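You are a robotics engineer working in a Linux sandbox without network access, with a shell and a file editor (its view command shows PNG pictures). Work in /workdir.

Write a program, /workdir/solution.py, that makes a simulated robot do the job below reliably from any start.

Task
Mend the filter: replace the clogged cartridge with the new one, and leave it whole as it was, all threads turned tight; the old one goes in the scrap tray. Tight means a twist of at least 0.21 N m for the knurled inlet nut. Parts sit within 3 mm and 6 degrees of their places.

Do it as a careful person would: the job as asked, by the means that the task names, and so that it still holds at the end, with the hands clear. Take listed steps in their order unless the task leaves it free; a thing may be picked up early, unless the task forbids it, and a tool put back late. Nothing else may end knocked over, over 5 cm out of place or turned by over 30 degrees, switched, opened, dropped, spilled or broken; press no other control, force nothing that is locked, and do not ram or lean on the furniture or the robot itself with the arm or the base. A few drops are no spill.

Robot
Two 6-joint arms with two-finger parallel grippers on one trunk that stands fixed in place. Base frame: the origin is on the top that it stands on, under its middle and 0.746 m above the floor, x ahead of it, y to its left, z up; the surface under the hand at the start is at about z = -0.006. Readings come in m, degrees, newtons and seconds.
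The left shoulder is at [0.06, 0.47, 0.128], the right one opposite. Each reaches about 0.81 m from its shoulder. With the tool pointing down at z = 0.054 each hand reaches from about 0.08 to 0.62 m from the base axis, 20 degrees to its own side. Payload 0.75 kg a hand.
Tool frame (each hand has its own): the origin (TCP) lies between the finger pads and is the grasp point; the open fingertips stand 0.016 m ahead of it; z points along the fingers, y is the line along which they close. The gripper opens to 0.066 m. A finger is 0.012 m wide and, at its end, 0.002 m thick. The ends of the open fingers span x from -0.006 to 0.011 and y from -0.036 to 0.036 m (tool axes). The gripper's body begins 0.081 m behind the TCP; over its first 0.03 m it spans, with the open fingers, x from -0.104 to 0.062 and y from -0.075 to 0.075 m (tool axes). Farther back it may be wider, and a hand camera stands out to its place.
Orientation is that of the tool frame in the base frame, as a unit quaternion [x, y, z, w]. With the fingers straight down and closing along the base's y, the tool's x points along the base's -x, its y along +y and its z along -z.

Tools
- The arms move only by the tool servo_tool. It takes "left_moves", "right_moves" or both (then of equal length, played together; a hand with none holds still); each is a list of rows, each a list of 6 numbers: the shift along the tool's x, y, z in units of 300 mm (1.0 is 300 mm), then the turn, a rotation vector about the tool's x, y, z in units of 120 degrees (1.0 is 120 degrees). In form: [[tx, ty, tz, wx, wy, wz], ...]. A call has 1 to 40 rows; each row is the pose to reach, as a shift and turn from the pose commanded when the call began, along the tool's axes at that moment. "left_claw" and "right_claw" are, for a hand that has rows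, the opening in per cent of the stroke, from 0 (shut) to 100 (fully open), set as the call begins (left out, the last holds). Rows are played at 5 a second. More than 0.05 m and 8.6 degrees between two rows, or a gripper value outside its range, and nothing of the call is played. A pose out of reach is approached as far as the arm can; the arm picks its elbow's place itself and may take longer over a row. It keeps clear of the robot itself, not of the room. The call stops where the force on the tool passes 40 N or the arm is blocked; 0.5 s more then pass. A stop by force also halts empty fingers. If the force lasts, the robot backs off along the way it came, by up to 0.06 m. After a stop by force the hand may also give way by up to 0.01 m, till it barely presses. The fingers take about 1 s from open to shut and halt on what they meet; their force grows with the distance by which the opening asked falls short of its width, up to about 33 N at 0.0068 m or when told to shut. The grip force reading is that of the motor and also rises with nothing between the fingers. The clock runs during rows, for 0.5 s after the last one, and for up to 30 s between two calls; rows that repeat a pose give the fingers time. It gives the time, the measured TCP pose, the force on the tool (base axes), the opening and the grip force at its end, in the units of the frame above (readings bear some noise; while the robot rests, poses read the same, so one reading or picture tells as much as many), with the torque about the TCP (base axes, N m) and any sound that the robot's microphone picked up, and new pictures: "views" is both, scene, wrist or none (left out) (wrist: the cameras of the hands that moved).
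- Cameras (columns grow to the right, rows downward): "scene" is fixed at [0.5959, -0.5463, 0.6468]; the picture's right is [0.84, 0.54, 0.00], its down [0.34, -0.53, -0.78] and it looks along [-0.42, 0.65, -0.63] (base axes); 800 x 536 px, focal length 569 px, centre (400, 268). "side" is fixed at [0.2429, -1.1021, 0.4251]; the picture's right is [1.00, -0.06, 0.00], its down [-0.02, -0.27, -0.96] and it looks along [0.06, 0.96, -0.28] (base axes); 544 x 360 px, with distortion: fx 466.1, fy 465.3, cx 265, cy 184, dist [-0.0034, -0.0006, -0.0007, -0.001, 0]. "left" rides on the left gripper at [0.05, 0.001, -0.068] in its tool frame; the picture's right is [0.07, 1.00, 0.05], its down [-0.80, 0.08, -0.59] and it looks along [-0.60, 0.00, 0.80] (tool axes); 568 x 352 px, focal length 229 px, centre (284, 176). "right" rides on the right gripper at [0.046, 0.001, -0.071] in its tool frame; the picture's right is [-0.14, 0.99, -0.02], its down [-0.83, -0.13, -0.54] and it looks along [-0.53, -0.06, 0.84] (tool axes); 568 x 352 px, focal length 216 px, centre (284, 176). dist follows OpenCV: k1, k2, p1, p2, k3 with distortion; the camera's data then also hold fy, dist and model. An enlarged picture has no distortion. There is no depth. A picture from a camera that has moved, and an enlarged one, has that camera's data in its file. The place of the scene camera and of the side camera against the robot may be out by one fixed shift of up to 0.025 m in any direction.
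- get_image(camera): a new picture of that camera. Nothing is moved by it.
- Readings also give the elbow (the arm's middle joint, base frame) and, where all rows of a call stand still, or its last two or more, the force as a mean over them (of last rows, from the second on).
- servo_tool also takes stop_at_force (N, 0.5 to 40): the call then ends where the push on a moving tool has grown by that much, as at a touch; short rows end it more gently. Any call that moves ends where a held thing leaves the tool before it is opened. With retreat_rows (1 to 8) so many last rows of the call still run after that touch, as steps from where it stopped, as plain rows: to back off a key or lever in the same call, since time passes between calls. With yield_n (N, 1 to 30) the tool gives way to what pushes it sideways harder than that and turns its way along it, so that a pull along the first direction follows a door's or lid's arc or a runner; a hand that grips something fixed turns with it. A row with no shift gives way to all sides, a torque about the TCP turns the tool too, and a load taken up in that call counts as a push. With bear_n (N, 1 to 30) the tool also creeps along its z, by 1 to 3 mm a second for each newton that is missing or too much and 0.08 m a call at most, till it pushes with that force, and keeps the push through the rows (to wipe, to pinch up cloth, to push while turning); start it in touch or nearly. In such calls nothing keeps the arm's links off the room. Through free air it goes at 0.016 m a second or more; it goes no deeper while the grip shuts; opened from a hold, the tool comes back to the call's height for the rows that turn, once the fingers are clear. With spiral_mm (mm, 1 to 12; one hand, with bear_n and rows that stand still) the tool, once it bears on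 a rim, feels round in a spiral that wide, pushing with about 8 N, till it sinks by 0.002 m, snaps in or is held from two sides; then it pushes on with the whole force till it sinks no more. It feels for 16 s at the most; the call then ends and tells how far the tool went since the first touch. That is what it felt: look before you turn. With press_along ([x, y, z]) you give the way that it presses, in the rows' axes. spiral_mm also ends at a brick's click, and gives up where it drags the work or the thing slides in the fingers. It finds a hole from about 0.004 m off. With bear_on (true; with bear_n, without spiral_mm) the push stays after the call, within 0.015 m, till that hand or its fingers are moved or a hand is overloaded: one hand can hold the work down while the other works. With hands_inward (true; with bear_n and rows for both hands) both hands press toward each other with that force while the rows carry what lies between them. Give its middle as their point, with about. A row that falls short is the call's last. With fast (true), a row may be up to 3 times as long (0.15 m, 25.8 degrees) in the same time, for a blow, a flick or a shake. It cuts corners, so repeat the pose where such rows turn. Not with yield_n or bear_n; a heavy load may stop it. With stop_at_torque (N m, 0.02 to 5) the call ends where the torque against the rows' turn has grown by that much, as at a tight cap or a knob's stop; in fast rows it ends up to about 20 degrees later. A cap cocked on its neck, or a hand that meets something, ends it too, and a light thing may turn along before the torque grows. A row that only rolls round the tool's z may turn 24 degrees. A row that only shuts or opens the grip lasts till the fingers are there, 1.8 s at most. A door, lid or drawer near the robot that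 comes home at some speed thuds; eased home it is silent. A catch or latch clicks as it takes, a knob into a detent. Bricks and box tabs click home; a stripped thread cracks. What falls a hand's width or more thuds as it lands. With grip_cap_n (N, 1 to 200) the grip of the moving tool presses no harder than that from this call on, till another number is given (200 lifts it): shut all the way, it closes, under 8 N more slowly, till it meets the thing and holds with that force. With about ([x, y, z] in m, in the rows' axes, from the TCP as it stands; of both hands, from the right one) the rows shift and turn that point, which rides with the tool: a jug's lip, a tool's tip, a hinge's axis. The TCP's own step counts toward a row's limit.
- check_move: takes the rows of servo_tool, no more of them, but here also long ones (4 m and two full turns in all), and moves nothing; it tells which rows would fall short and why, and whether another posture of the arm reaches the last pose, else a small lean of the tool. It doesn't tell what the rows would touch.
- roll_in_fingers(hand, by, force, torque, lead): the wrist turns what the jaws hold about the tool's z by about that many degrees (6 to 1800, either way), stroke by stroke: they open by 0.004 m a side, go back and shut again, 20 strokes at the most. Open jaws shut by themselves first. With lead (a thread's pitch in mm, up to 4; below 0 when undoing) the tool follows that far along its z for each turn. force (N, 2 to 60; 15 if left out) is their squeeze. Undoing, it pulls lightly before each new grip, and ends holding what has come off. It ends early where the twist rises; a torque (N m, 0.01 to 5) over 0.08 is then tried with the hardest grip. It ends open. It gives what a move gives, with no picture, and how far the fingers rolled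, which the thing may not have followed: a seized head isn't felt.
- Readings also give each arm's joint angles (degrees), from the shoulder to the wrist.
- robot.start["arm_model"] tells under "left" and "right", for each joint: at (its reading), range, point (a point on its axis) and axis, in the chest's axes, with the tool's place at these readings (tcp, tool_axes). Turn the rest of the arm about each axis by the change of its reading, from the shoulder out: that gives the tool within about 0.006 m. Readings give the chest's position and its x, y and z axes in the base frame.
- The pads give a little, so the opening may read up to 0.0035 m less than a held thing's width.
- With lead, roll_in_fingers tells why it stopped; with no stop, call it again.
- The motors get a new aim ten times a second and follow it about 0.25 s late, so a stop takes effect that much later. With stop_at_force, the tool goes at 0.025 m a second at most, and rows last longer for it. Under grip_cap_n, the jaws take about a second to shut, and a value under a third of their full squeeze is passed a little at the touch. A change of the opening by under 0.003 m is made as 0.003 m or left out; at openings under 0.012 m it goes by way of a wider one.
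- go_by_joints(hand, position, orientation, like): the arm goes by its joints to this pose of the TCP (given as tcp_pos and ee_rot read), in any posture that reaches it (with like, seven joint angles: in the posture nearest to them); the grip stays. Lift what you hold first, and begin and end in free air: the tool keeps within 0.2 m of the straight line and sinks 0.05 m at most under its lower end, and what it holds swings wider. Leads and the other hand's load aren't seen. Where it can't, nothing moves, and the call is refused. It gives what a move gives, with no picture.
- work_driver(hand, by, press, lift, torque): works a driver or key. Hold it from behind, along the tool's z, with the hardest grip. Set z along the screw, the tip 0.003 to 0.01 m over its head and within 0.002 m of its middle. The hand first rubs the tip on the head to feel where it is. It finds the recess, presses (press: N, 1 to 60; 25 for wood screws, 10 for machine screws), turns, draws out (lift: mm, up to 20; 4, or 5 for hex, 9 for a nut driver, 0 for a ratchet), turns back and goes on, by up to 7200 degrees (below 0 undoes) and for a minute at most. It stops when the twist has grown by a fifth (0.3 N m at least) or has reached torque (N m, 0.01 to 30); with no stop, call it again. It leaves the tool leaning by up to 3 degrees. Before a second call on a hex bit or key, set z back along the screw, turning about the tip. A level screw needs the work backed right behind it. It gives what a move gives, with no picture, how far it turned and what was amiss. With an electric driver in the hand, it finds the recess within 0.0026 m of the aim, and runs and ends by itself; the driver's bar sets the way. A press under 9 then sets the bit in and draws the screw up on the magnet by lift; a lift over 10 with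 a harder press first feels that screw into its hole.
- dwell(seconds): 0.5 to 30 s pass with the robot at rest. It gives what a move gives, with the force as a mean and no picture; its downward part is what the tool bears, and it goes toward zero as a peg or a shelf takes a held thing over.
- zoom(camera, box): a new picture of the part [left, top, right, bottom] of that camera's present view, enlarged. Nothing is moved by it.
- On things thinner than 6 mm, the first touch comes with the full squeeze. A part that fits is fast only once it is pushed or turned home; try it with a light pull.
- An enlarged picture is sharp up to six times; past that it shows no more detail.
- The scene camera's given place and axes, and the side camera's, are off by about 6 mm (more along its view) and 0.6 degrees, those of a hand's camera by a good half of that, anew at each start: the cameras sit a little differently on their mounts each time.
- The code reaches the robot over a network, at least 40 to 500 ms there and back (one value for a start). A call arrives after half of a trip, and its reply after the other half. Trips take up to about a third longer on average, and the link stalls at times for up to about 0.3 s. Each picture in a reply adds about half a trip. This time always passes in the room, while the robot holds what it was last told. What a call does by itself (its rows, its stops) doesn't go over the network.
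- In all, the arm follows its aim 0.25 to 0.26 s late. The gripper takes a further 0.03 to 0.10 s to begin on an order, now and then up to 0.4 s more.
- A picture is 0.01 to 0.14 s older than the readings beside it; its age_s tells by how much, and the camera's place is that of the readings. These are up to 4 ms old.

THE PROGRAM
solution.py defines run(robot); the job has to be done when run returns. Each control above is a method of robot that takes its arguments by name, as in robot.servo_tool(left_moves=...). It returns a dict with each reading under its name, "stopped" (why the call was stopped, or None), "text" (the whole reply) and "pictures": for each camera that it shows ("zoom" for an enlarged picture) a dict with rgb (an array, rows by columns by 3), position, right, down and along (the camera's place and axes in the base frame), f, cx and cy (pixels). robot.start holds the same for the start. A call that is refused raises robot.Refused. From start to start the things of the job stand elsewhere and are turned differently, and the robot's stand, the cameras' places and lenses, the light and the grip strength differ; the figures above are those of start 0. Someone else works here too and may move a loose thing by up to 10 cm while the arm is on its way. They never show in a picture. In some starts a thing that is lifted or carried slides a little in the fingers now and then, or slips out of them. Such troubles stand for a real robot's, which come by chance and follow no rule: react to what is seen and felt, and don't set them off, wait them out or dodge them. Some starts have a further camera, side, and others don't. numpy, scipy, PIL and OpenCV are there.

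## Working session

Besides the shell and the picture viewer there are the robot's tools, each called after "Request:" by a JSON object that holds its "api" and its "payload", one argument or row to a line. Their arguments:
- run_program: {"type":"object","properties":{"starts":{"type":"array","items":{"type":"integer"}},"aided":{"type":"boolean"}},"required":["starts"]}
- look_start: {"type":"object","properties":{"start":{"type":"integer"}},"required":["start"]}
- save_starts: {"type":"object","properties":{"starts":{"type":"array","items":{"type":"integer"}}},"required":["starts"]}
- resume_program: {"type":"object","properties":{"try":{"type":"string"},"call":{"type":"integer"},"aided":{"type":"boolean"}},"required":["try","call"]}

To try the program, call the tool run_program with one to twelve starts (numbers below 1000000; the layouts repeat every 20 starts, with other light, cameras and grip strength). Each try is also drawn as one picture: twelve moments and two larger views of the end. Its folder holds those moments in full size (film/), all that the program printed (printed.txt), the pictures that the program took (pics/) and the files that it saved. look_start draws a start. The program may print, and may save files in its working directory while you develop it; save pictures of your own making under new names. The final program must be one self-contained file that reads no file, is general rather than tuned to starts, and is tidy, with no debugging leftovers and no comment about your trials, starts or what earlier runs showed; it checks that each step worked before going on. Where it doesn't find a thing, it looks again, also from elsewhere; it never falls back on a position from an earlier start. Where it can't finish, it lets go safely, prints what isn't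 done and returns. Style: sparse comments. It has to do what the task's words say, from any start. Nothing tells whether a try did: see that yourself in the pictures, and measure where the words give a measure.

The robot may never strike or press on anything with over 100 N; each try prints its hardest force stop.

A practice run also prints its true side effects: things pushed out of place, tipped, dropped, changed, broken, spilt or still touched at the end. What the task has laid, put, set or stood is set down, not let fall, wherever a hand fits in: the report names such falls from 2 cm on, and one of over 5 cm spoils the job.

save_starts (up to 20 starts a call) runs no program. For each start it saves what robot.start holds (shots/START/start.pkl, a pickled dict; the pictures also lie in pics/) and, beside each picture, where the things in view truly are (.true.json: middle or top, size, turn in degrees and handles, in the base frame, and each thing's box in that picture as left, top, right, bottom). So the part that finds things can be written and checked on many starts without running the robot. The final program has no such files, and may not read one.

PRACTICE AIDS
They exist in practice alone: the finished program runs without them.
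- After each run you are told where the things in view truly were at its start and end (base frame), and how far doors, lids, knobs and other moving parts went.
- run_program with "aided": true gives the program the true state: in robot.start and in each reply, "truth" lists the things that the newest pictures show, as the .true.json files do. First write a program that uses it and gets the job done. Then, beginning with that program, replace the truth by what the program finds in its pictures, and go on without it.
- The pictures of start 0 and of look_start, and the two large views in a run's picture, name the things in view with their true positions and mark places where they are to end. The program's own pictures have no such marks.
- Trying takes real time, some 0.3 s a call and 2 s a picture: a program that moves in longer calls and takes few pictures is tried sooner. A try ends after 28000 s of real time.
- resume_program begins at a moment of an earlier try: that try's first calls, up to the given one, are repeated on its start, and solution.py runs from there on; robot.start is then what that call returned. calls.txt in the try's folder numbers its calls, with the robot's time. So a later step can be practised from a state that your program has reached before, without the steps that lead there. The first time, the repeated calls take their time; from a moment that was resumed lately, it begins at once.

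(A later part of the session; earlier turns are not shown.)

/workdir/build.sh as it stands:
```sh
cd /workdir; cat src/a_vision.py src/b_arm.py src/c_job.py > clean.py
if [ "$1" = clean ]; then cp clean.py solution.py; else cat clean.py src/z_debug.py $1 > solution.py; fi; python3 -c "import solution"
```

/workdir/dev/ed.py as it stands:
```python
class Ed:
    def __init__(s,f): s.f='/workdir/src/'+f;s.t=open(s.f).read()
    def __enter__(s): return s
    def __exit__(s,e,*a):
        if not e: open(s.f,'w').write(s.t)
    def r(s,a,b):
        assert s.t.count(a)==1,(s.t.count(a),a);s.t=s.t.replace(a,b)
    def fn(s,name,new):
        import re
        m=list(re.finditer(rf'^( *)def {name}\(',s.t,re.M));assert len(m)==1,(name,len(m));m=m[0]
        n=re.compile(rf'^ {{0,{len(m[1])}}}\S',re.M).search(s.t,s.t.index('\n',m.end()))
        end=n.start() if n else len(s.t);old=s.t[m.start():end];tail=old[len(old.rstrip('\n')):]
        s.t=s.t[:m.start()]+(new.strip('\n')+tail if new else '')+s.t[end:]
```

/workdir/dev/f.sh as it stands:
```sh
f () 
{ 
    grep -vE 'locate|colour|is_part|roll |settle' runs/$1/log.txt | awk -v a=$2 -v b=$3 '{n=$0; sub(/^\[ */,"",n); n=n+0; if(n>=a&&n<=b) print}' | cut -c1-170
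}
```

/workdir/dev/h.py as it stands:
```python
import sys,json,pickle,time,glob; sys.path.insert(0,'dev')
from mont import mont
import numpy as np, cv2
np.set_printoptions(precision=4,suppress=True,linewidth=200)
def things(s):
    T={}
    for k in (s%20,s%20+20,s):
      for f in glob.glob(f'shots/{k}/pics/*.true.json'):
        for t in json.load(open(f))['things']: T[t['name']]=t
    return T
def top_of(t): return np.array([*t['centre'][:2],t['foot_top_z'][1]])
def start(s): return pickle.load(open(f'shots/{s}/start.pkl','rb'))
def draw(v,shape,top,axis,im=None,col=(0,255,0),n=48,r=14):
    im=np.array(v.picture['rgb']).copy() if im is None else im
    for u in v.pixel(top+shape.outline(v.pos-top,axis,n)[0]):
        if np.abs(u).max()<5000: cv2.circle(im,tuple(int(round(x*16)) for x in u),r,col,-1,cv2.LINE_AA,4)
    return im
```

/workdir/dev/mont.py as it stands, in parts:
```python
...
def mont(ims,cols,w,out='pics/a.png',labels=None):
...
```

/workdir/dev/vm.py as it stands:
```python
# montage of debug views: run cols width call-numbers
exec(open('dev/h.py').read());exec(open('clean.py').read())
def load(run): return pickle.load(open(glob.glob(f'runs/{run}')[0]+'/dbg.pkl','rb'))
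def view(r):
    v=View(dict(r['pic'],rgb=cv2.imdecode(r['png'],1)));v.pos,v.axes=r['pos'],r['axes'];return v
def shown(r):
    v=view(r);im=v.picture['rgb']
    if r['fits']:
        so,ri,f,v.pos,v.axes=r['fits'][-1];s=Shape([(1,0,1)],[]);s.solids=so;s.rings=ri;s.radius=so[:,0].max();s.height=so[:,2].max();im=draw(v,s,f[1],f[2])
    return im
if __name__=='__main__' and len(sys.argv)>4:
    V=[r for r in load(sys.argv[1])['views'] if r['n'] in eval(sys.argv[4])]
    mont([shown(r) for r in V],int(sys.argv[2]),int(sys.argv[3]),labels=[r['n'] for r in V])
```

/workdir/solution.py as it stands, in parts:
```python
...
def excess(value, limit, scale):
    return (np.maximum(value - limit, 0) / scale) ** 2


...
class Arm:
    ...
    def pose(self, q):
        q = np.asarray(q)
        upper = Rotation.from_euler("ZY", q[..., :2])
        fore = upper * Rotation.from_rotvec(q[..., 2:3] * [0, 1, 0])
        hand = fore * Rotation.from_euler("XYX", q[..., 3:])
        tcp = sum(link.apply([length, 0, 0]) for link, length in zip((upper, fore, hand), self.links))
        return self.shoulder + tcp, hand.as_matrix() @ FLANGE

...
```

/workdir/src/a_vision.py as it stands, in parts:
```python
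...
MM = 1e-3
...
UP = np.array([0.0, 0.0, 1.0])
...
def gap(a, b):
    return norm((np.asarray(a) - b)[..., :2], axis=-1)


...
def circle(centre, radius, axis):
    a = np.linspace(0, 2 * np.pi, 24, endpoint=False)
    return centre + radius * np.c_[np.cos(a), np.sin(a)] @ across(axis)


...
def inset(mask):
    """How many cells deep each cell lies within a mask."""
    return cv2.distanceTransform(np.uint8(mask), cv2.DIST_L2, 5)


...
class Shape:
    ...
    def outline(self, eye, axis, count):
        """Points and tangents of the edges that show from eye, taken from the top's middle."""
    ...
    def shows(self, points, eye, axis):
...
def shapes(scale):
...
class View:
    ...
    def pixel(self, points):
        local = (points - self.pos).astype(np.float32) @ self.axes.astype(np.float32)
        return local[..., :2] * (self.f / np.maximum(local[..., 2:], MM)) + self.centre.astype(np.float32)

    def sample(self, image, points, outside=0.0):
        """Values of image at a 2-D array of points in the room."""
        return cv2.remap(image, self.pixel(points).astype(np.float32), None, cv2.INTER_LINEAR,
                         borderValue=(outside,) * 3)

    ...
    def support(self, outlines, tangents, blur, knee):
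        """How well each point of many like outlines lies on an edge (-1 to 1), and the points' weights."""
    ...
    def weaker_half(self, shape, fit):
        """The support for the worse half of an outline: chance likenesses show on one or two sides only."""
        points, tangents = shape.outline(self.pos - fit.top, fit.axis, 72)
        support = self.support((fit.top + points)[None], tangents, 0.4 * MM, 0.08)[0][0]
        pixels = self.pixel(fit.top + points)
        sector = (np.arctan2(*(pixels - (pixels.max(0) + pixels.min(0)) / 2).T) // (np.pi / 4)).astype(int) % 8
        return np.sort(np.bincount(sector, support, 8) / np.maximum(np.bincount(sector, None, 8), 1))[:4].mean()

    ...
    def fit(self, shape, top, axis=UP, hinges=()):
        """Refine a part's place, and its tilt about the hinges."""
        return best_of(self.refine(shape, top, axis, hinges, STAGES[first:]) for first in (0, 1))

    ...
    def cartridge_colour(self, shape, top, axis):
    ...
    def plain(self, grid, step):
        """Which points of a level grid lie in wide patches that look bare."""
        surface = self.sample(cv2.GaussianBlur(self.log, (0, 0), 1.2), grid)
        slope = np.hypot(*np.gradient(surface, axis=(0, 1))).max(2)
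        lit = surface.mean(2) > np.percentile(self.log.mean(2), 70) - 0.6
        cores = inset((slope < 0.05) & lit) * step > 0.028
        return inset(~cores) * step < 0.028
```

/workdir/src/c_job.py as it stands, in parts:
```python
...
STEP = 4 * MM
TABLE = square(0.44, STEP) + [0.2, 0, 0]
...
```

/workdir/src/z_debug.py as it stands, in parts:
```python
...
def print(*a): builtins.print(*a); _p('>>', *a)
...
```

```bash
cd /workdir; cat dev/nr3.py > /tmp/nr4.py; cat >> /tmp/nr4.py <<'E'
print('--- real rejected')
for x,k in zip(X,K):
    if x[0]==2 and (x[2]<.4 or (x[1]<.97 and x[4]<.22) or (x[1]>=.97 and x[2]<.55)): print(k,x)
print('--- fake accepted now')
for x,k in zip(X,K):
    if x[0]!=2 and x[2]>=.4 and (x[1]>=.97 or x[4]>=.22) and x[5]>-.5 and x[6]<-.3: print(k,x)
E
python3 /tmp/nr4.py | sed -n '/--- real/,$p'
```

```text
--- real rejected
('018_start4', 153, 'scene') [ 2.   -0.03  0.37  0.45  0.21  0.71 -0.84  0.42]
('018_start4', 320, 'left') [ 2.   -0.06  0.51  0.56  0.14  0.99 -0.93  0.33]
('018_start4', 330, 'scene') [ 2.   -0.03  0.45  0.52  0.21  0.77 -0.68  0.46]
('018_start4', 383, 'left') [ 2.   -0.06  0.52  0.57  0.14  0.99 -0.93  0.33]
('018_start4', 419, 'left') [ 2.   -0.06  0.51  0.56  0.17  1.   -0.94  0.29]
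('018_start4', 470, 'left') [ 2.   -0.06  0.51  0.56  0.16  1.   -0.94  0.29]
('019_start1', 406, 'left') [ 2.   -0.59  0.38  0.52 -0.18  0.82 -1.    0.  ]
('019_start1', 411, 'left') [ 2.   -0.41  0.44  0.57 -0.17  0.34 -1.    0.  ]
('019_start1', 425, 'scene') [ 2.   -0.48  0.41  0.52  0.03  0.42 -0.98  0.  ]
('019_start1', 468, 'left') [ 2.   -0.44  0.43  0.57 -0.12  0.36 -1.    0.  ]
('019_start4', 468, 'scene') [ 2.   -0.44  0.35  0.51 -0.06  0.67 -0.79  0.  ]
('019_start4', 736, 'scene') [ 2.   -0.44  0.35  0.5  -0.07  0.67 -0.8   0.  ]
('019_start9', 219, 'left') [ 2.    0.98  0.55  0.56  0.34  0.75 -1.    0.  ]
--- fake accepted now
('018_start4', 322, 'left') [ 1.    1.    0.46  0.47  0.31  0.92 -1.    0.  ]
('018_start4', 385, 'left') [ 1.    1.    0.44  0.46  0.3   0.88 -1.    0.  ]
('018_start4', 421, 'left') [ 1.    1.    0.45  0.47  0.32  0.92 -1.    0.  ]
('018_start4', 472, 'left') [ 1.    1.    0.45  0.47  0.31  0.92 -1.    0.  ]
('019_start4', 803, 'right') [ 0.    0.51  0.48  0.5   0.37  0.02 -0.98  0.17]
('019_start4', 829, 'right') [ 0.    0.5   0.48  0.51  0.36  0.03 -0.99  0.21]
('019_start4', 864, 'right') [ 0.    0.45  0.57  0.6   0.49 -0.45 -0.46  0.17]
('019_start4', 865, 'right') [ 0.    0.47  0.51  0.54  0.32 -0.13 -0.5   0.17]
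('019_start9', 217, 'left') [ 1.    0.92  0.58  0.59  0.41  0.34 -0.88  0.04]
('019_start9', 273, 'left') [ 0.   -0.05  0.47  0.51  0.27 -0.28 -0.9   0.  ]
('019_start9', 461, 'left') [ 0.    0.81  0.51  0.53  0.27 -0.35 -1.    0.08]
('019_start9', 698, 'left') [ 0.    0.8   0.5   0.52  0.24 -0.29 -1.    0.  ]
('019_start9', 699, 'left') [ 0.    0.8   0.49  0.52  0.23 -0.25 -1.    0.  ]
```

View /workdir/pics/a.png

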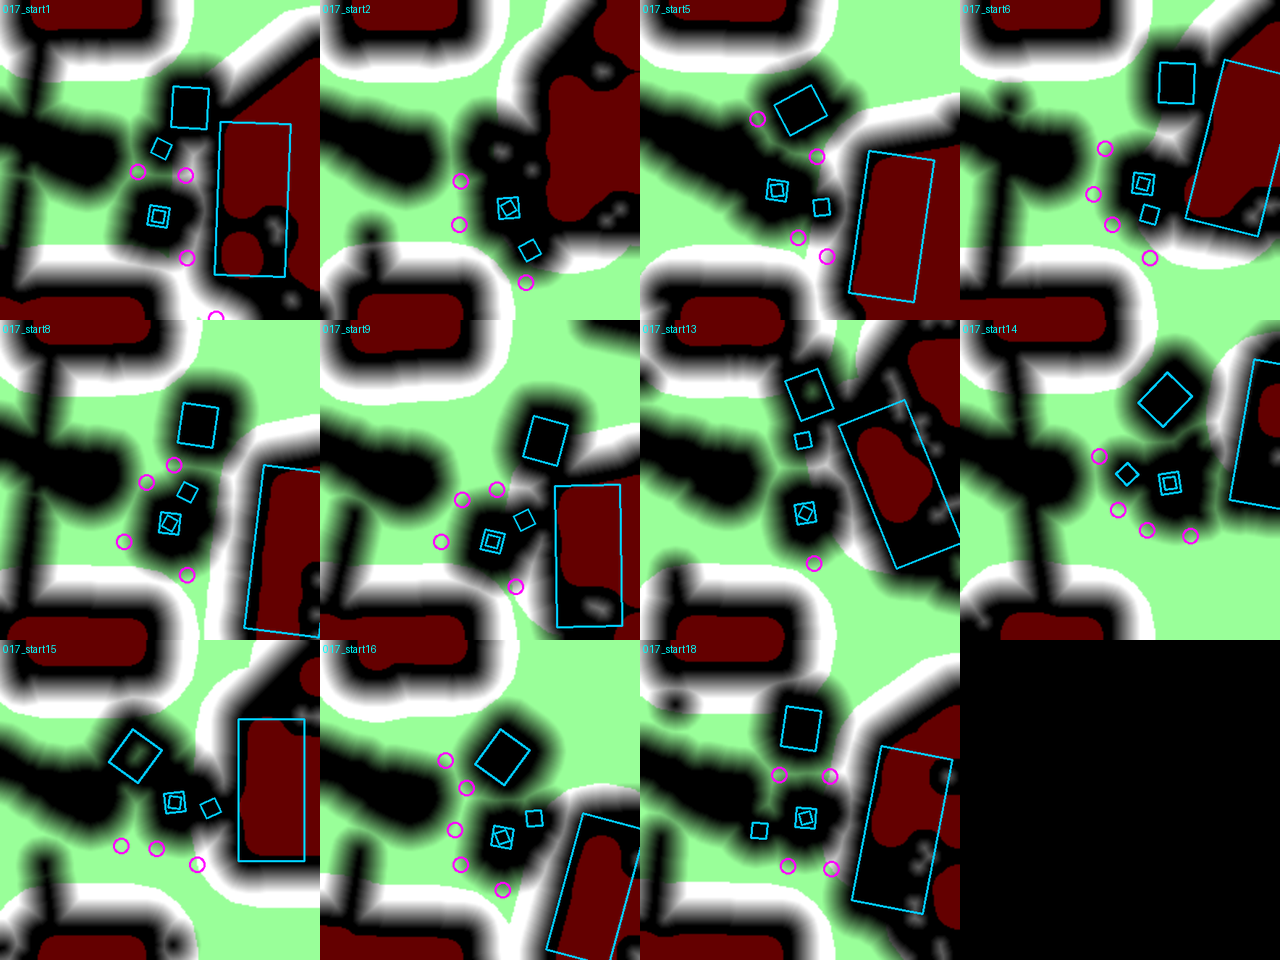

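```bash
cd /workdir; cat dev/nr3.py > /tmp/nr4.py; cat >> /tmp/nr4.py <<'E'
print('--- real')
for x,k in zip(X,K):
    if x[0]!=2 and x[3]>=.46 and x[5]>.2 and x[6]<-.5: print(k,x)
print('--- real weak boss')
for x,k in zip(X,K):
    if x[0]==2 and x[5]<.3: print(k,x)
E
python3 /tmp/nr4.py | sed -n '/--- real/,$p'; cat dev/vm.py
```

```text
--- real
('018_start4', 322, 'left') [ 1.    1.    0.46  0.47  0.31  0.92 -1.    0.  ]
('018_start4', 385, 'left') [ 1.    1.    0.44  0.46  0.3   0.88 -1.    0.  ]
('018_start4', 421, 'left') [ 1.    1.    0.45  0.47  0.32  0.92 -1.    0.  ]
('018_start4', 472, 'left') [ 1.    1.    0.45  0.47  0.31  0.92 -1.    0.  ]
('019_start1', 300, 'left') [ 1.    0.86  0.48  0.5   0.21  0.38 -1.    0.  ]
('019_start4', 504, 'left') [ 0.    0.73  0.5   0.52  0.13  0.85 -1.    0.25]
('019_start4', 506, 'left') [ 0.    0.73  0.51  0.52  0.15  0.93 -1.    0.25]
('019_start4', 521, 'left') [ 0.    0.77  0.49  0.51  0.12  1.   -1.    0.58]
('019_start4', 660, 'right') [ 0.   -0.06  0.45  0.48  0.13  0.98 -0.69  0.17]
('019_start4', 673, 'right') [ 0.    0.63  0.47  0.49  0.12  1.   -1.    0.42]
('019_start4', 682, 'right') [ 0.    0.63  0.49  0.51  0.14  1.   -1.    0.54]
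('019_start4', 775, 'left') [ 0.    0.73  0.5   0.51  0.12  0.86 -1.    0.25]
('019_start4', 776, 'left') [ 0.    0.73  0.49  0.5   0.11  0.93 -1.    0.25]
('019_start4', 792, 'left') [ 0.    0.77  0.48  0.5   0.1   1.   -1.    0.58]
('019_start4', 863, 'right') [ 0.    0.45  0.44  0.47  0.18  0.46 -1.    0.38]
('019_start4', 956, 'right') [ 0.    0.63  0.48  0.5   0.12  1.   -1.    0.46]
('019_start9', 217, 'left') [ 1.    0.92  0.58  0.59  0.41  0.34 -0.88  0.04]
('019_start9', 407, 'left') [ 0.    0.65  0.5   0.52  0.09  1.   -1.    0.54]
('019_start9', 452, 'left') [ 0.   -0.18  0.43  0.46  0.11  1.   -0.99  0.67]
('019_start9', 514, 'right') [ 0.   -0.07  0.51  0.53  0.17  0.91 -0.97  0.17]
('019_start9', 620, 'left') [ 0.    0.35  0.5   0.53  0.2   1.   -1.    0.58]
('019_start9', 686, 'left') [ 0.   -0.17  0.45  0.47  0.11  1.   -0.99  0.67]
('019_start9', 687, 'left') [ 0.   -0.19  0.44  0.47  0.13  1.   -0.99  0.67]
('019_start9', 690, 'left') [ 0.   -0.19  0.46  0.49  0.12  1.   -1.    0.62]
--- real weak boss
('018_start15', 535, 'left') [ 2.   -0.43  0.56  0.57  0.45  0.19 -1.    0.08]
('018_start4', 171, 'left') [ 2.    0.03  0.58  0.59  0.54 -1.   -0.77  0.58]
('018_start4', 187, 'left') [ 2.    0.02  0.57  0.58  0.54 -1.   -0.78  0.54]
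('018_start4', 204, 'left') [ 2.    0.02  0.57  0.59  0.55 -1.   -0.79  0.54]
('018_start4', 221, 'left') [ 2.    0.    0.56  0.59  0.52  0.   -0.79  0.54]
('018_start4', 241, 'left') [ 2.    0.    0.57  0.59  0.53 -1.   -0.79  0.54]
('018_start4', 257, 'left') [ 2.    0.    0.56  0.58  0.53  0.   -0.79  0.54]
('018_start4', 273, 'left') [ 2.   -0.03  0.56  0.58  0.5   0.   -0.79  0.54]
('018_start4', 440, 'left') [ 2.    0.02  0.58  0.59  0.56  0.   -0.75  0.62]
('018_start4', 492, 'left') [ 2.    0.02  0.57  0.59  0.55  0.   -0.75  0.62]
('019_start1', 262, 'scene') [ 2.   -0.42  0.56  0.57  0.48 -0.7  -0.87  0.  ]
('019_start1', 273, 'left') [ 2.   -0.45  0.61  0.64  0.52  0.05 -1.    0.04]
('019_start1', 454, 'side') [ 2.   -0.47  0.59  0.61  0.42  0.22 -1.    0.08]
# montage of debug views: run cols width call-numbers
exec(open('dev/h.py').read());exec(open('clean.py').read())
def load(run): return pickle.load(open(glob.glob(f'runs/{run}')[0]+'/dbg.pkl','rb'))
def view(r):
    v=View(dict(r['pic'],rgb=cv2.imdecode(r['png'],1)));v.pos,v.axes=r['pos'],r['axes'];return v
def shown(r):
    v=view(r);im=v.picture['rgb']
    if r['fits']:
        so,ri,f,v.pos,v.axes=r['fits'][-1];s=Shape([(1,0,1)],[]);s.solids=so;s.rings=ri;s.radius=so[:,0].max();s.height=so[:,2].max();im=draw(v,s,f[1],f[2])
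    return im
if __name__=='__main__' and len(sys.argv)>4:
    V=[r for r in load(sys.argv[1])['views'] if r['n'] in eval(sys.argv[4])]
    mont([shown(r) for r in V],int(sys.argv[2]),int(sys.argv[3]),labels=[r['n'] for r in V])
```

```bash
cd /workdir; grep -h -B3 'sight nut' runs/01[5-7]_*/log.txt | grep 'locate.*r1[56] ' | sed 's/.*score \([0-9.]*\).*/\1/' | sort | uniq -c | head -8
cat > /tmp/e1.py <<'E'
import sys; sys.path.insert(0,'dev')
from ed import Ed
with Ed('a_vision.py') as e:
    e.fn('weaker_half','''
    def coverage(self, shape, fit):
        """How much of an outline shows, and of its worse half: chance likenesses show on one or two sides only."""
        points, tangents = shape.outline(self.pos - fit.top, fit.axis, 72)
        (support,), weights = self.support((fit.top + points)[None], tangents, 0.4 * MM, 0.08)
        pixels = self.pixel(fit.top + points)
        sector = (np.arctan2(*(pixels - (pixels.max(0) + pixels.min(0)) / 2).T) // (np.pi / 4)).astype(int) % 8
        sectors = np.bincount(sector, support, 8) / np.maximum(np.bincount(sector, None, 8), 1)
        return support.clip(0) @ weights / weights.sum(), np.sort(sectors)[:4].mean()
''')
    e.fn('metals','''
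    def yellowness(self, points):
        red, green, blue = self.sample(self.log, points[None])[0].T
        return np.clip(np.minimum(red - blue - 0.46, green - blue - 0.15) / 0.15, -1, 1)

    def metals(self, shape, fit):
        """How well brass and steel show where they should (-1 to 1)."""
        agreement = [0.0]
        for (r, depth), sign in zip(*shape.metals):
            ring = circle(-depth * fit.axis, r, fit.axis)
            agreement += list(sign * self.yellowness(fit.top + ring)[shape.shows(ring, self.pos - fit.top, fit.axis)])
        return np.mean(agreement)
''')
with Ed('c_job.py') as e:
    e.fn('is_part','''
    def is_part(self, part, view, fit):
        shape = self.shapes[part.kind]
        traced, worse_half = view.coverage(shape, fit)
        whole = fit.score > 0.4 and (fit.axis[2] > 0.97 or worse_half > 0.22)
        if part is not self.nut:
            return whole and (part is self.shell or view.cartridge_colour(shape, fit.top, fit.axis) == part.colour)
        # The knurl spoils the outline of a lying nut, but its brass boss stands out.
        alone = (view.yellowness(circle(fit.top - 5 * MM * fit.axis, 0.018, fit.top - view.pos)) > 0).mean() < 0.1
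        metals = view.metals(shape, fit)
        return traced > 0.48 and (whole and metals > 0.3 or alone and metals > 0.55)
''')
    e.fn('chart','''
    def chart(self, view):
        """Add the bare table that a picture shows to the map; small islands of it are blank paper."""
        self.bare |= view.plain(TABLE + self.table * UP, STEP)
        known = [gap(TABLE, place) < 0.09 for place in (self.foot, self.tray) if place is not None]
        _, patches, stats, _ = cv2.connectedComponentsWithStats(np.uint8(np.any([self.bare, *known], 0)))
        open_table = (patches > 0) & (stats[patches, cv2.CC_STAT_AREA] * STEP ** 2 > 0.03)
        self.inland = inset(inset(~open_table) * STEP < 0.08) * STEP - 0.08
''')
with Ed('z_debug.py') as e:
    e.r("half {v.weaker_half(j.shapes[p.kind], f):.2f}","cov {np.round(v.coverage(j.shapes[p.kind], f), 2).tolist()}")
E
python3 /tmp/e1.py && sh build.sh
cat > dev/bm2.py <<'E'
exec(open('dev/vm.py').read().split("if __name__")[0])
ims=[]
P=lambda p:tuple(int(x) for x in (np.array(p[:2])-TABLE[0,0,:2])/STEP*2)
runs=sorted([x[:-8] for x in glob.glob(f'runs/{sys.argv[1]}_*/dbg.pkl')],key=lambda x:int(x.split('start')[1]))
for r in runs:
    s=int(r.split('start')[1]);D=load(r[5:])
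    if not D['bare']: continue
    b,inside=D['bare'];T=things(s)
    if 'scrap tray' not in T: continue
    known=[gap(TABLE,np.array(T[n]['centre']))<.09 for n in('filter shell','scrap tray')]
    _, patches, stats, _ = cv2.connectedComponentsWithStats(np.uint8(np.any([b, *known], 0)))
    open_table = (patches > 0) & (stats[patches, cv2.CC_STAT_AREA] * STEP ** 2 > 0.03)
    inside = inset(inset(~open_table) * STEP < 0.08) * STEP - 0.08
    im=np.dstack([b*200.]*3);im[inside<0]=im[inside<0]*.6+[100,0,0];im[inside>.12]*=[.6,1,.6]
    im=cv2.resize(im.astype(np.uint8),None,fx=2,fy=2)
    for n,t in T.items():
        if 'centre' in t:
            cv2.polylines(im,[np.int32([P(p) for p in cv2.boxPoints((tuple(t['centre'][:2]),tuple(t['size'][:2]),t['yaw']))])],True,(0,200,255),2)
    ims.append(im)
mont(ims,4,320)
E
python3 dev/bm2.py 01[57] && echo ok
```

```text
      1 0.23
      1 0.24
      6 0.25
      4 0.26
      1 0.27
      1 0.28
      1 0.38
      2 0.58Traceback (most recent call last):
  File "/workdir/dev/bm2.py", line 7, in <module>
    if not D['bare']: continue
           ~^^^^^^^^
ValueError: The truth value of an array with more than one element is ambiguous. Use a.any() or a.all()
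```

```bash
cd /workdir; python3 dev/bm2.py 017 && echo ok
```

```text
ok
```

View /workdir/pics/a.png

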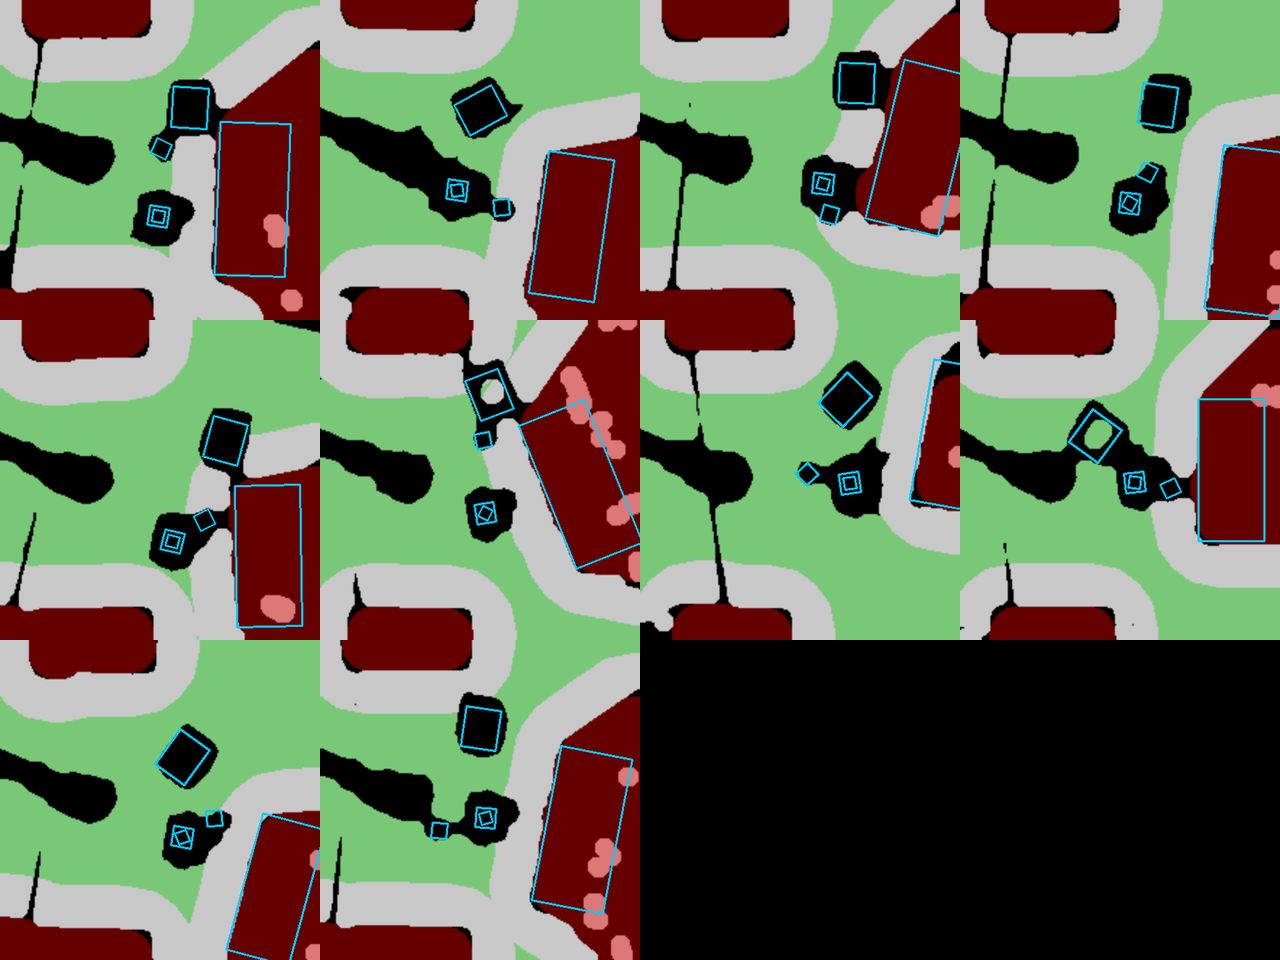

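```bash
cd /workdir; cat > /tmp/e1.py <<'E'
import sys; sys.path.insert(0,'dev')
from ed import Ed
with Ed('c_job.py') as e:
    e.r("np.minimum(excess(-roof, -0.03, 0.02), 3))","np.minimum(excess(-roof, -0.035, 0.013), 12))")
    e.r("0.7 * np.maximum(body[..., 2], 0.06)","0.7 * np.maximum(body[..., 2], 0.05)")
    e.r("""                rated.append((cost + alike + 40 * back + 0.02 * abs(choice[1]), pose[:2]))
""","""                if cost < 12:
                    rated.append((cost + alike + 40 * back + 0.02 * abs(choice[1]), pose[:2]))
""")
E
python3 /tmp/e1.py && sh build.sh && tail -3 solution.py
```

```text
    except Exception: print(traceback.format_exc())
    _p('cpu', round(time.process_time() - t0), 'pictures', len(_D['views']))
    pickle.dump({k: _D.get(k) for k in ('views', 'calls', 'bare')}, open('dbg.pkl', 'wb'))
```

Request:
{"api": "run_program", "payload": {
  "starts": [40,41,42,43,44,45,46,47,48,49,50,51]
}}

```text
start 40: the program ran to its end; ended at 857 s after 462 calls; force stops 0; side effects: none; picture: runs/020_start40/film.png
truly, at the start (base frame, m): new cartridge middle [0.271, 0.016, 0.005], turned 84.0 degrees; filter shell middle [0.294, 0.15, 0.073], turned -82.0 degrees; knurled inlet nut middle [0.294, 0.15, 0.126], turned 91.0 degrees; scrap top [0.4, -0.15, -0.003], turned -86.0 degrees; leaflet middle [0.517, 0.198, 0.135], turned -71.0 degrees; scrap tray middle [0.4, -0.15, 0.004], turned -86.0 degrees
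truly, at the end (base frame, m): new cartridge middle [0.295, 0.15, 0.073], turned 93.0 degrees; filter shell middle [0.295, 0.15, 0.073], turned -40.0 degrees; knurled inlet nut middle [0.294, 0.15, 0.125], turned -45.0 degrees; clogged cartridge middle [0.4, -0.143, 0.009], turned -154.0 degrees; scrap top [0.397, -0.146, -0.003], turned -87.0 degrees; scrap tray middle [0.397, -0.146, 0.004], turned -87.0 degrees; leaflet middle [0.517, 0.198, 0.135], turned -71.0 degrees
the shell slipped out of the fingers
The filter is mended; the nut took 0.33 N m.

start 41: the program ran to its end; ended at 848 s after 450 calls; force stops 0; side effects: none; picture: runs/020_start41/film.png
truly, at the start (base frame, m): new cartridge middle [0.101, -0.025, 0.006], turned 69.0 degrees; filter shell middle [0.254, 0.14, 0.075], turned -93.0 degrees; knurled inlet nut middle [0.254, 0.14, 0.131], turned -173.0 degrees; scrap top [0.272, -0.014, -0.002], turned -77.0 degrees; scrap tray middle [0.272, -0.014, 0.005], turned -77.0 degrees; leaflet middle [0.499, 0.146, 0.125], turned -80.0 degrees
truly, at the end (base frame, m): mineral cartridge middle [0.254, 0.14, 0.052], turned -93.0 degrees; new cartridge middle [0.255, 0.139, 0.075], turned -17.0 degrees; carbon cartridge middle [0.255, 0.139, 0.098], turned -105.0 degrees; filter shell middle [0.254, 0.139, 0.075], turned -77.0 degrees; knurled inlet nut middle [0.254, 0.14, 0.128], turned -74.0 degrees; clogged cartridge middle [0.275, -0.02, 0.01], turned -110.0 degrees; scrap top [0.272, -0.014, -0.002], turned -77.0 degrees; leaflet middle [0.499, 0.146, 0.125], turned -80.0 degrees
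The filter is mended; the nut took 0.35 N m.

start 42: the program ran to its end; ended at 1273 s after 580 calls; force stops 0; side effects: none; picture: runs/020_start42/film.png
truly, at the start (base frame, m): new cartridge middle [0.206, -0.029, 0.005], turned -155.0 degrees; filter shell middle [0.198, 0.158, 0.077], turned -82.0 degrees; knurled inlet nut middle [0.198, 0.158, 0.131], turned -82.0 degrees; scrap top [0.285, -0.142, -0.003], turned -87.0 degrees; leaflet middle [0.458, 0.111, 0.127], turned -88.0 degrees; scrap tray middle [0.285, -0.142, 0.003], turned -87.0 degrees
truly, at the end (base frame, m): new cartridge middle [0.198, 0.157, 0.077], turned -145.0 degrees; filter shell middle [0.198, 0.157, 0.077], turned -84.0 degrees; knurled inlet nut middle [0.198, 0.158, 0.131], turned -147.0 degrees; clogged cartridge middle [0.285, -0.137, 0.009], turned -76.0 degrees; scrap top [0.285, -0.142, -0.003], turned -87.0 degrees; scrap tray middle [0.285, -0.142, 0.003], turned -87.0 degrees; leaflet middle [0.458, 0.111, 0.127], turned -88.0 degrees
the nut slipped out of the fingers
The filter is mended; the nut took 0.34 N m.

start 43: the program ran to its end; ended at 1228 s after 567 calls; force stops 0; side effects: none; picture: runs/020_start43/film.png
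truly, at the start (base frame, m): new cartridge middle [0.197, -0.007, 0.005], turned -16.0 degrees; filter shell middle [0.134, -0.115, 0.074], turned 79.0 degrees; knurled inlet nut middle [0.134, -0.115, 0.127], turned 79.0 degrees; scrap top [0.144, 0.191, -0.003], turned 70.0 degrees; scrap tray middle [0.144, 0.191, 0.004], turned 70.0 degrees
truly, at the end (base frame, m): new cartridge middle [0.135, -0.115, 0.074], turned -18.0 degrees; filter shell middle [0.134, -0.115, 0.074], turned 68.0 degrees; knurled inlet nut middle [0.134, -0.115, 0.127], turned 48.0 degrees; clogged cartridge middle [0.145, 0.19, 0.009], turned 41.0 degrees; scrap top [0.144, 0.191, -0.003], turned 70.0 degrees; scrap tray middle [0.144, 0.191, 0.004], turned 70.0 degrees
the nut slipped out of the fingers
the shell slipped out of the fingers
The filter is mended; the nut took 0.39 N m.

start 44: the program ran to its end; ended at 842 s after 432 calls; force stops 0; side effects: none; picture: runs/020_start44/film.png
truly, at the start (base frame, m): new cartridge middle [0.356, -0.061, 0.004], turned 28.0 degrees; filter shell middle [0.268, 0.108, 0.073], turned -87.0 degrees; knurled inlet nut middle [0.268, 0.108, 0.127], turned -115.0 degrees; scrap top [0.216, -0.042, -0.003], turned 156.0 degrees; scrap tray middle [0.216, -0.042, 0.003], turned 156.0 degrees; leaflet middle [0.588, 0.027, 0.125], turned -86.0 degrees
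truly, at the end (base frame, m): new cartridge middle [0.268, 0.107, 0.073], turned 28.0 degrees; carbon cartridge middle [0.268, 0.108, 0.096], turned -97.0 degrees; filter shell middle [0.267, 0.107, 0.073], turned -98.0 degrees; knurled inlet nut middle [0.268, 0.108, 0.126], turned 180.0 degrees; clogged cartridge middle [0.218, -0.049, 0.008], turned -97.0 degrees; scrap top [0.216, -0.042, -0.003], turned 156.0 degrees
The filter is mended; the nut took 0.30 N m.

start 45: the program ran to its end; ended at 762 s after 422 calls; force stops 0; side effects: none; picture: runs/020_start45/film.png
truly, at the start (base frame, m): new cartridge middle [0.34, 0.252, 0.012], turned 150.0 degrees; filter shell middle [0.281, 0.135, 0.084], turned -94.0 degrees; knurled inlet nut middle [0.281, 0.135, 0.141], turned -31.0 degrees; scrap top [0.26, -0.021, 0.004], turned -160.0 degrees; leaflet middle [0.492, -0.018, 0.133], turned -91.0 degrees
truly, at the end (base frame, m): new cartridge middle [0.28, 0.135, 0.084], turned 169.0 degrees; filter shell middle [0.28, 0.135, 0.084], turned -77.0 degrees; knurled inlet nut middle [0.281, 0.135, 0.139], turned -12.0 degrees; clogged cartridge middle [0.262, -0.025, 0.016], turned -104.0 degrees; scrap top [0.26, -0.021, 0.004], turned -160.0 degrees
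The filter is mended; the nut took 0.36 N m.

start 46: the program ran to its end; ended at 762 s after 365 calls; force stops 0; side effects: none; picture: runs/020_start46/film.png
truly, at the start (base frame, m): new cartridge middle [0.262, 0.133, 0.003], turned -5.0 degrees; filter shell middle [0.139, 0.086, 0.073], turned -83.0 degrees; knurled inlet nut middle [0.139, 0.086, 0.128], turned -95.0 degrees; scrap top [0.204, -0.135, -0.005], turned -28.0 degrees; leaflet middle [0.455, 0.186, 0.116], turned -82.0 degrees; scrap tray middle [0.204, -0.135, 0.002], turned -28.0 degrees
truly, at the end (base frame, m): mineral cartridge middle [0.138, 0.086, 0.05], turned -83.0 degrees; new cartridge middle [0.139, 0.085, 0.073], turned -55.0 degrees; carbon cartridge middle [0.139, 0.086, 0.096], turned -113.0 degrees; filter shell middle [0.193, -0.022, 0.019], turned -76.0 degrees; knurled inlet nut middle [0.202, 0.211, 0.004], turned -45.0 degrees; clogged cartridge middle [0.204, -0.131, 0.007], turned 67.0 degrees; scrap top [0.205, -0.135, -0.005], turned -28.0 degrees; leaflet middle [0.455, 0.186, 0.116], turned -82.0 degrees; scrap tray middle [0.205, -0.135, 0.002], turned -28.0 degrees
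the shell slipped out of the fingers
the left arm was held up: out of reach
the left arm was held up: out of reach
the left arm was held up: out of reach
the left arm was held up: out of reach
Stopped: the left arm was held up: out of reach. Not done: close the filter, tighten the nut.

start 47: the program ran to its end; ended at 922 s after 501 calls; force stops 0; side effects: none; picture: runs/020_start47/film.png
truly, at the start (base frame, m): new cartridge middle [0.234, 0.029, 0.007], turned 160.0 degrees; filter shell middle [0.277, 0.137, 0.08], turned -84.0 degrees; knurled inlet nut middle [0.277, 0.137, 0.136], turned -161.0 degrees; scrap top [0.358, -0.105, -0.001], turned -174.0 degrees; scrap tray middle [0.358, -0.105, 0.006], turned -174.0 degrees; leaflet middle [0.616, 0.074, 0.134], turned -82.0 degrees
truly, at the end (base frame, m): new cartridge middle [0.277, 0.136, 0.08], turned -170.0 degrees; filter shell middle [0.277, 0.136, 0.08], turned -39.0 degrees; knurled inlet nut middle [0.277, 0.137, 0.135], turned -106.0 degrees; clogged cartridge middle [0.361, -0.102, 0.011], turned -132.0 degrees; scrap top [0.358, -0.105, -0.001], turned -174.0 degrees; scrap tray middle [0.358, -0.105, 0.006], turned -174.0 degrees
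the shell slipped out of the fingers
the shell slipped out of the fingers
the shell is not where it was
The filter is mended; the nut took 0.33 N m.

start 48: the program ran to its end; ended at 1007 s after 518 calls; force stops 0; side effects: none; picture: runs/020_start48/film.png
truly, at the start (base frame, m): new cartridge middle [0.284, 0.152, 0.009], turned -74.0 degrees; filter shell middle [0.266, 0.068, 0.079], turned -84.0 degrees; knurled inlet nut middle [0.266, 0.068, 0.136], turned 103.0 degrees; scrap top [0.359, -0.21, -0.001], turned -87.0 degrees; scrap tray middle [0.359, -0.21, 0.006], turned -87.0 degrees; leaflet middle [0.537, -0.031, 0.138], turned -76.0 degrees
truly, at the end (base frame, m): new cartridge middle [0.266, 0.067, 0.079], turned 146.0 degrees; filter shell middle [0.266, 0.068, 0.079], turned -102.0 degrees; knurled inlet nut middle [0.266, 0.068, 0.134], turned -153.0 degrees; clogged cartridge middle [0.363, -0.206, 0.011], turned -144.0 degrees; scrap top [0.359, -0.21, -0.001], turned -87.0 degrees; scrap tray middle [0.359, -0.21, 0.006], turned -87.0 degrees
The filter is mended; the nut took 0.35 N m.

start 49: the program ran to its end; ended at 892 s after 508 calls; force stops 0; side effects: none; picture: runs/020_start49/film.png
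truly, at the start (base frame, m): new cartridge middle [0.278, 0.036, 0.002], turned -61.0 degrees; filter shell middle [0.229, 0.122, 0.074], turned -84.0 degrees; knurled inlet nut middle [0.229, 0.122, 0.13], turned 118.0 degrees; scrap top [0.307, -0.149, -0.006], turned -82.0 degrees; scrap tray middle [0.307, -0.149, 0.001], turned -82.0 degrees; leaflet middle [0.565, 0.199, 0.133], turned -83.0 degrees
truly, at the end (base frame, m): new cartridge middle [0.23, 0.121, 0.074], turned -61.0 degrees; filter shell middle [0.229, 0.121, 0.074], turned -81.0 degrees; knurled inlet nut middle [0.229, 0.122, 0.129], turned -14.0 degrees; clogged cartridge middle [0.307, -0.15, 0.006], turned -140.0 degrees; scrap top [0.307, -0.149, -0.006], turned -82.0 degrees; scrap tray middle [0.307, -0.149, 0.001], turned -82.0 degrees; leaflet middle [0.565, 0.199, 0.133], turned -83.0 degrees
The filter is mended; the nut took 0.36 N m.

start 50: the program ran to its end; ended at 783 s after 479 calls; force stops 0; side effects: none; picture: runs/020_start50/film.png
truly, at the start (base frame, m): new cartridge middle [0.338, 0.084, 0.005], turned -134.0 degrees; filter shell middle [0.224, 0.122, 0.075], turned -80.0 degrees; knurled inlet nut middle [0.224, 0.122, 0.129], turned -80.0 degrees; scrap top [0.35, -0.14, -0.002], turned -96.0 degrees; leaflet middle [0.544, 0.068, 0.119], turned -91.0 degrees; scrap tray middle [0.35, -0.14, 0.004], turned -96.0 degrees
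truly, at the end (base frame, m): new cartridge middle [0.224, 0.121, 0.075], turned -141.0 degrees; filter shell middle [0.224, 0.121, 0.075], turned -76.0 degrees; knurled inlet nut middle [0.224, 0.122, 0.129], turned -57.0 degrees; clogged cartridge middle [0.349, -0.139, 0.009], turned -112.0 degrees; scrap top [0.35, -0.14, -0.002], turned -96.0 degrees; scrap tray middle [0.35, -0.14, 0.004], turned -96.0 degrees
The filter is mended; the nut took 0.36 N m.

start 51: the program ran to its end; ended at 754 s after 430 calls; force stops 0; side effects: none; picture: runs/020_start51/film.png
truly, at the start (base frame, m): new cartridge middle [0.165, 0.026, 0.002], turned 131.0 degrees; filter shell middle [0.301, 0.073, 0.07], turned -80.0 degrees; knurled inlet nut middle [0.301, 0.073, 0.122], turned -80.0 degrees; scrap top [0.255, -0.107, -0.006], turned 23.0 degrees; scrap tray middle [0.255, -0.107, 0.001], turned 23.0 degrees; leaflet middle [0.508, 0.224, 0.117], turned -71.0 degrees
truly, at the end (base frame, m): new cartridge middle [0.302, 0.073, 0.07], turned 151.0 degrees; filter shell middle [0.301, 0.073, 0.07], turned -79.0 degrees; knurled inlet nut middle [0.301, 0.073, 0.122], turned -94.0 degrees; clogged cartridge middle [0.258, -0.107, 0.005], turned -89.0 degrees; scrap top [0.257, -0.111, -0.006], turned 24.0 degrees; leaflet middle [0.508, 0.224, 0.117], turned -71.0 degrees; scrap tray middle [0.257, -0.111, 0.001], turned 24.0 degrees
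The filter is mended; the nut took 0.30 N m.
```

```bash
cd /workdir; cp -r src src_v3; . dev/f.sh; f 020_start46 320 400
```

```text
[321   662]   feel True left [ 0.2 -0.6 11.6] F [1.0, -2.0, 10.2]
[322   662]   grip carbon cartridge 0.65 [-0.  -0.2 -1.8] [-0. -0.] w 0.0421 top-foot [ -0.2  -1.2 115.8] 
[325   666]  sight carbon cartridge True [135.8  89.9 109.1] 
[325   666] STEP shell filter
[325   666]  plan left [250.1  -6.4  54.6] q [-68.2 -42.9  58.7   0.   74.2   1.8] lean 0
[327   671]  sight shell True [250.2  -6.3  74.2] 
[338   690]  feel False left [-1.4  1.2  2.3] F [1.2, -1.0, 3.0]
[342   695]  grip shell 0.58 [ -0.5  -0.2 -18.7] [-0.2 -0. ] w 0.0538 top-foot [113.4 -98.   99.8] 
[342   695]  THREAD_ON left
[343   699]     ! ['stopped in row 4 (left hand): the held thing left the tool; the commanded pose is now the measured one']
[343   699] >> the shell slipped out of the fingers
[343   699] STEP shell filter
[343   699]  RECOVER shell
[345   704]   CONFIRM shell [236.6  23.7  -6.9] 0.1
[348   708]     recognise left 0.57 m 0.00 [129.6  69.6  15.5] axis [-0. -0.  1.]
[349   708]     recognise left 0.50 m 0.00 [ 216.2 -122.    16.3] axis [-0.4 -0.8  0.5]
[350   708]     recognise left 0.68 m 0.00 [191.9 -16.4  22. ] axis [-1.  -0.3 -0. ]
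[353   729]     recognise left 0.66 m 0.00 [187.5 -18.1  15.8] axis [-1.  -0.2  0. ]
[353   729]    confirmed [187.5 -18.1  15.8] [-1.  -0.2  0. ] TRUE []
[353   729]  plan left [177.3 -20.8  22.3] q [ -90.8  -34.8   60.    39.    80.  -117.5] lean 40
[355   742] >> the left arm was held up: out of reach
[355   742] STEP shell filter
[355   742]  plan left [177.3 -20.8  22.3] q [ -90.8  -34.8   60.    39.    80.  -117.5] lean 40
[357   744] >> the left arm was held up: out of reach
[357   744] STEP shell filter
[357   744]  plan left [177.3 -20.8  22.3] q [ -90.8  -34.8   60.    39.    80.  -117.5] lean 40
[359   747] >> the left arm was held up: out of reach
[359   747] STEP shell filter
[359   747]  plan left [177.3 -20.8  22.3] q [ -90.8  -34.8   60.    39.    80.  -117.5] lean 40
[361   749] >> the left arm was held up: out of reach
[361   749] STEP shell filter
[361   749]  plan left [177.3 -20.8  22.3] q [ -90.8  -34.8   60.    39.    80.  -117.5] lean 40
[363   752] >> Stopped: the left arm was held up: out of reach. Not done: close the filter, tighten the nut.
[365   761] cpu 56 pictures 85
```

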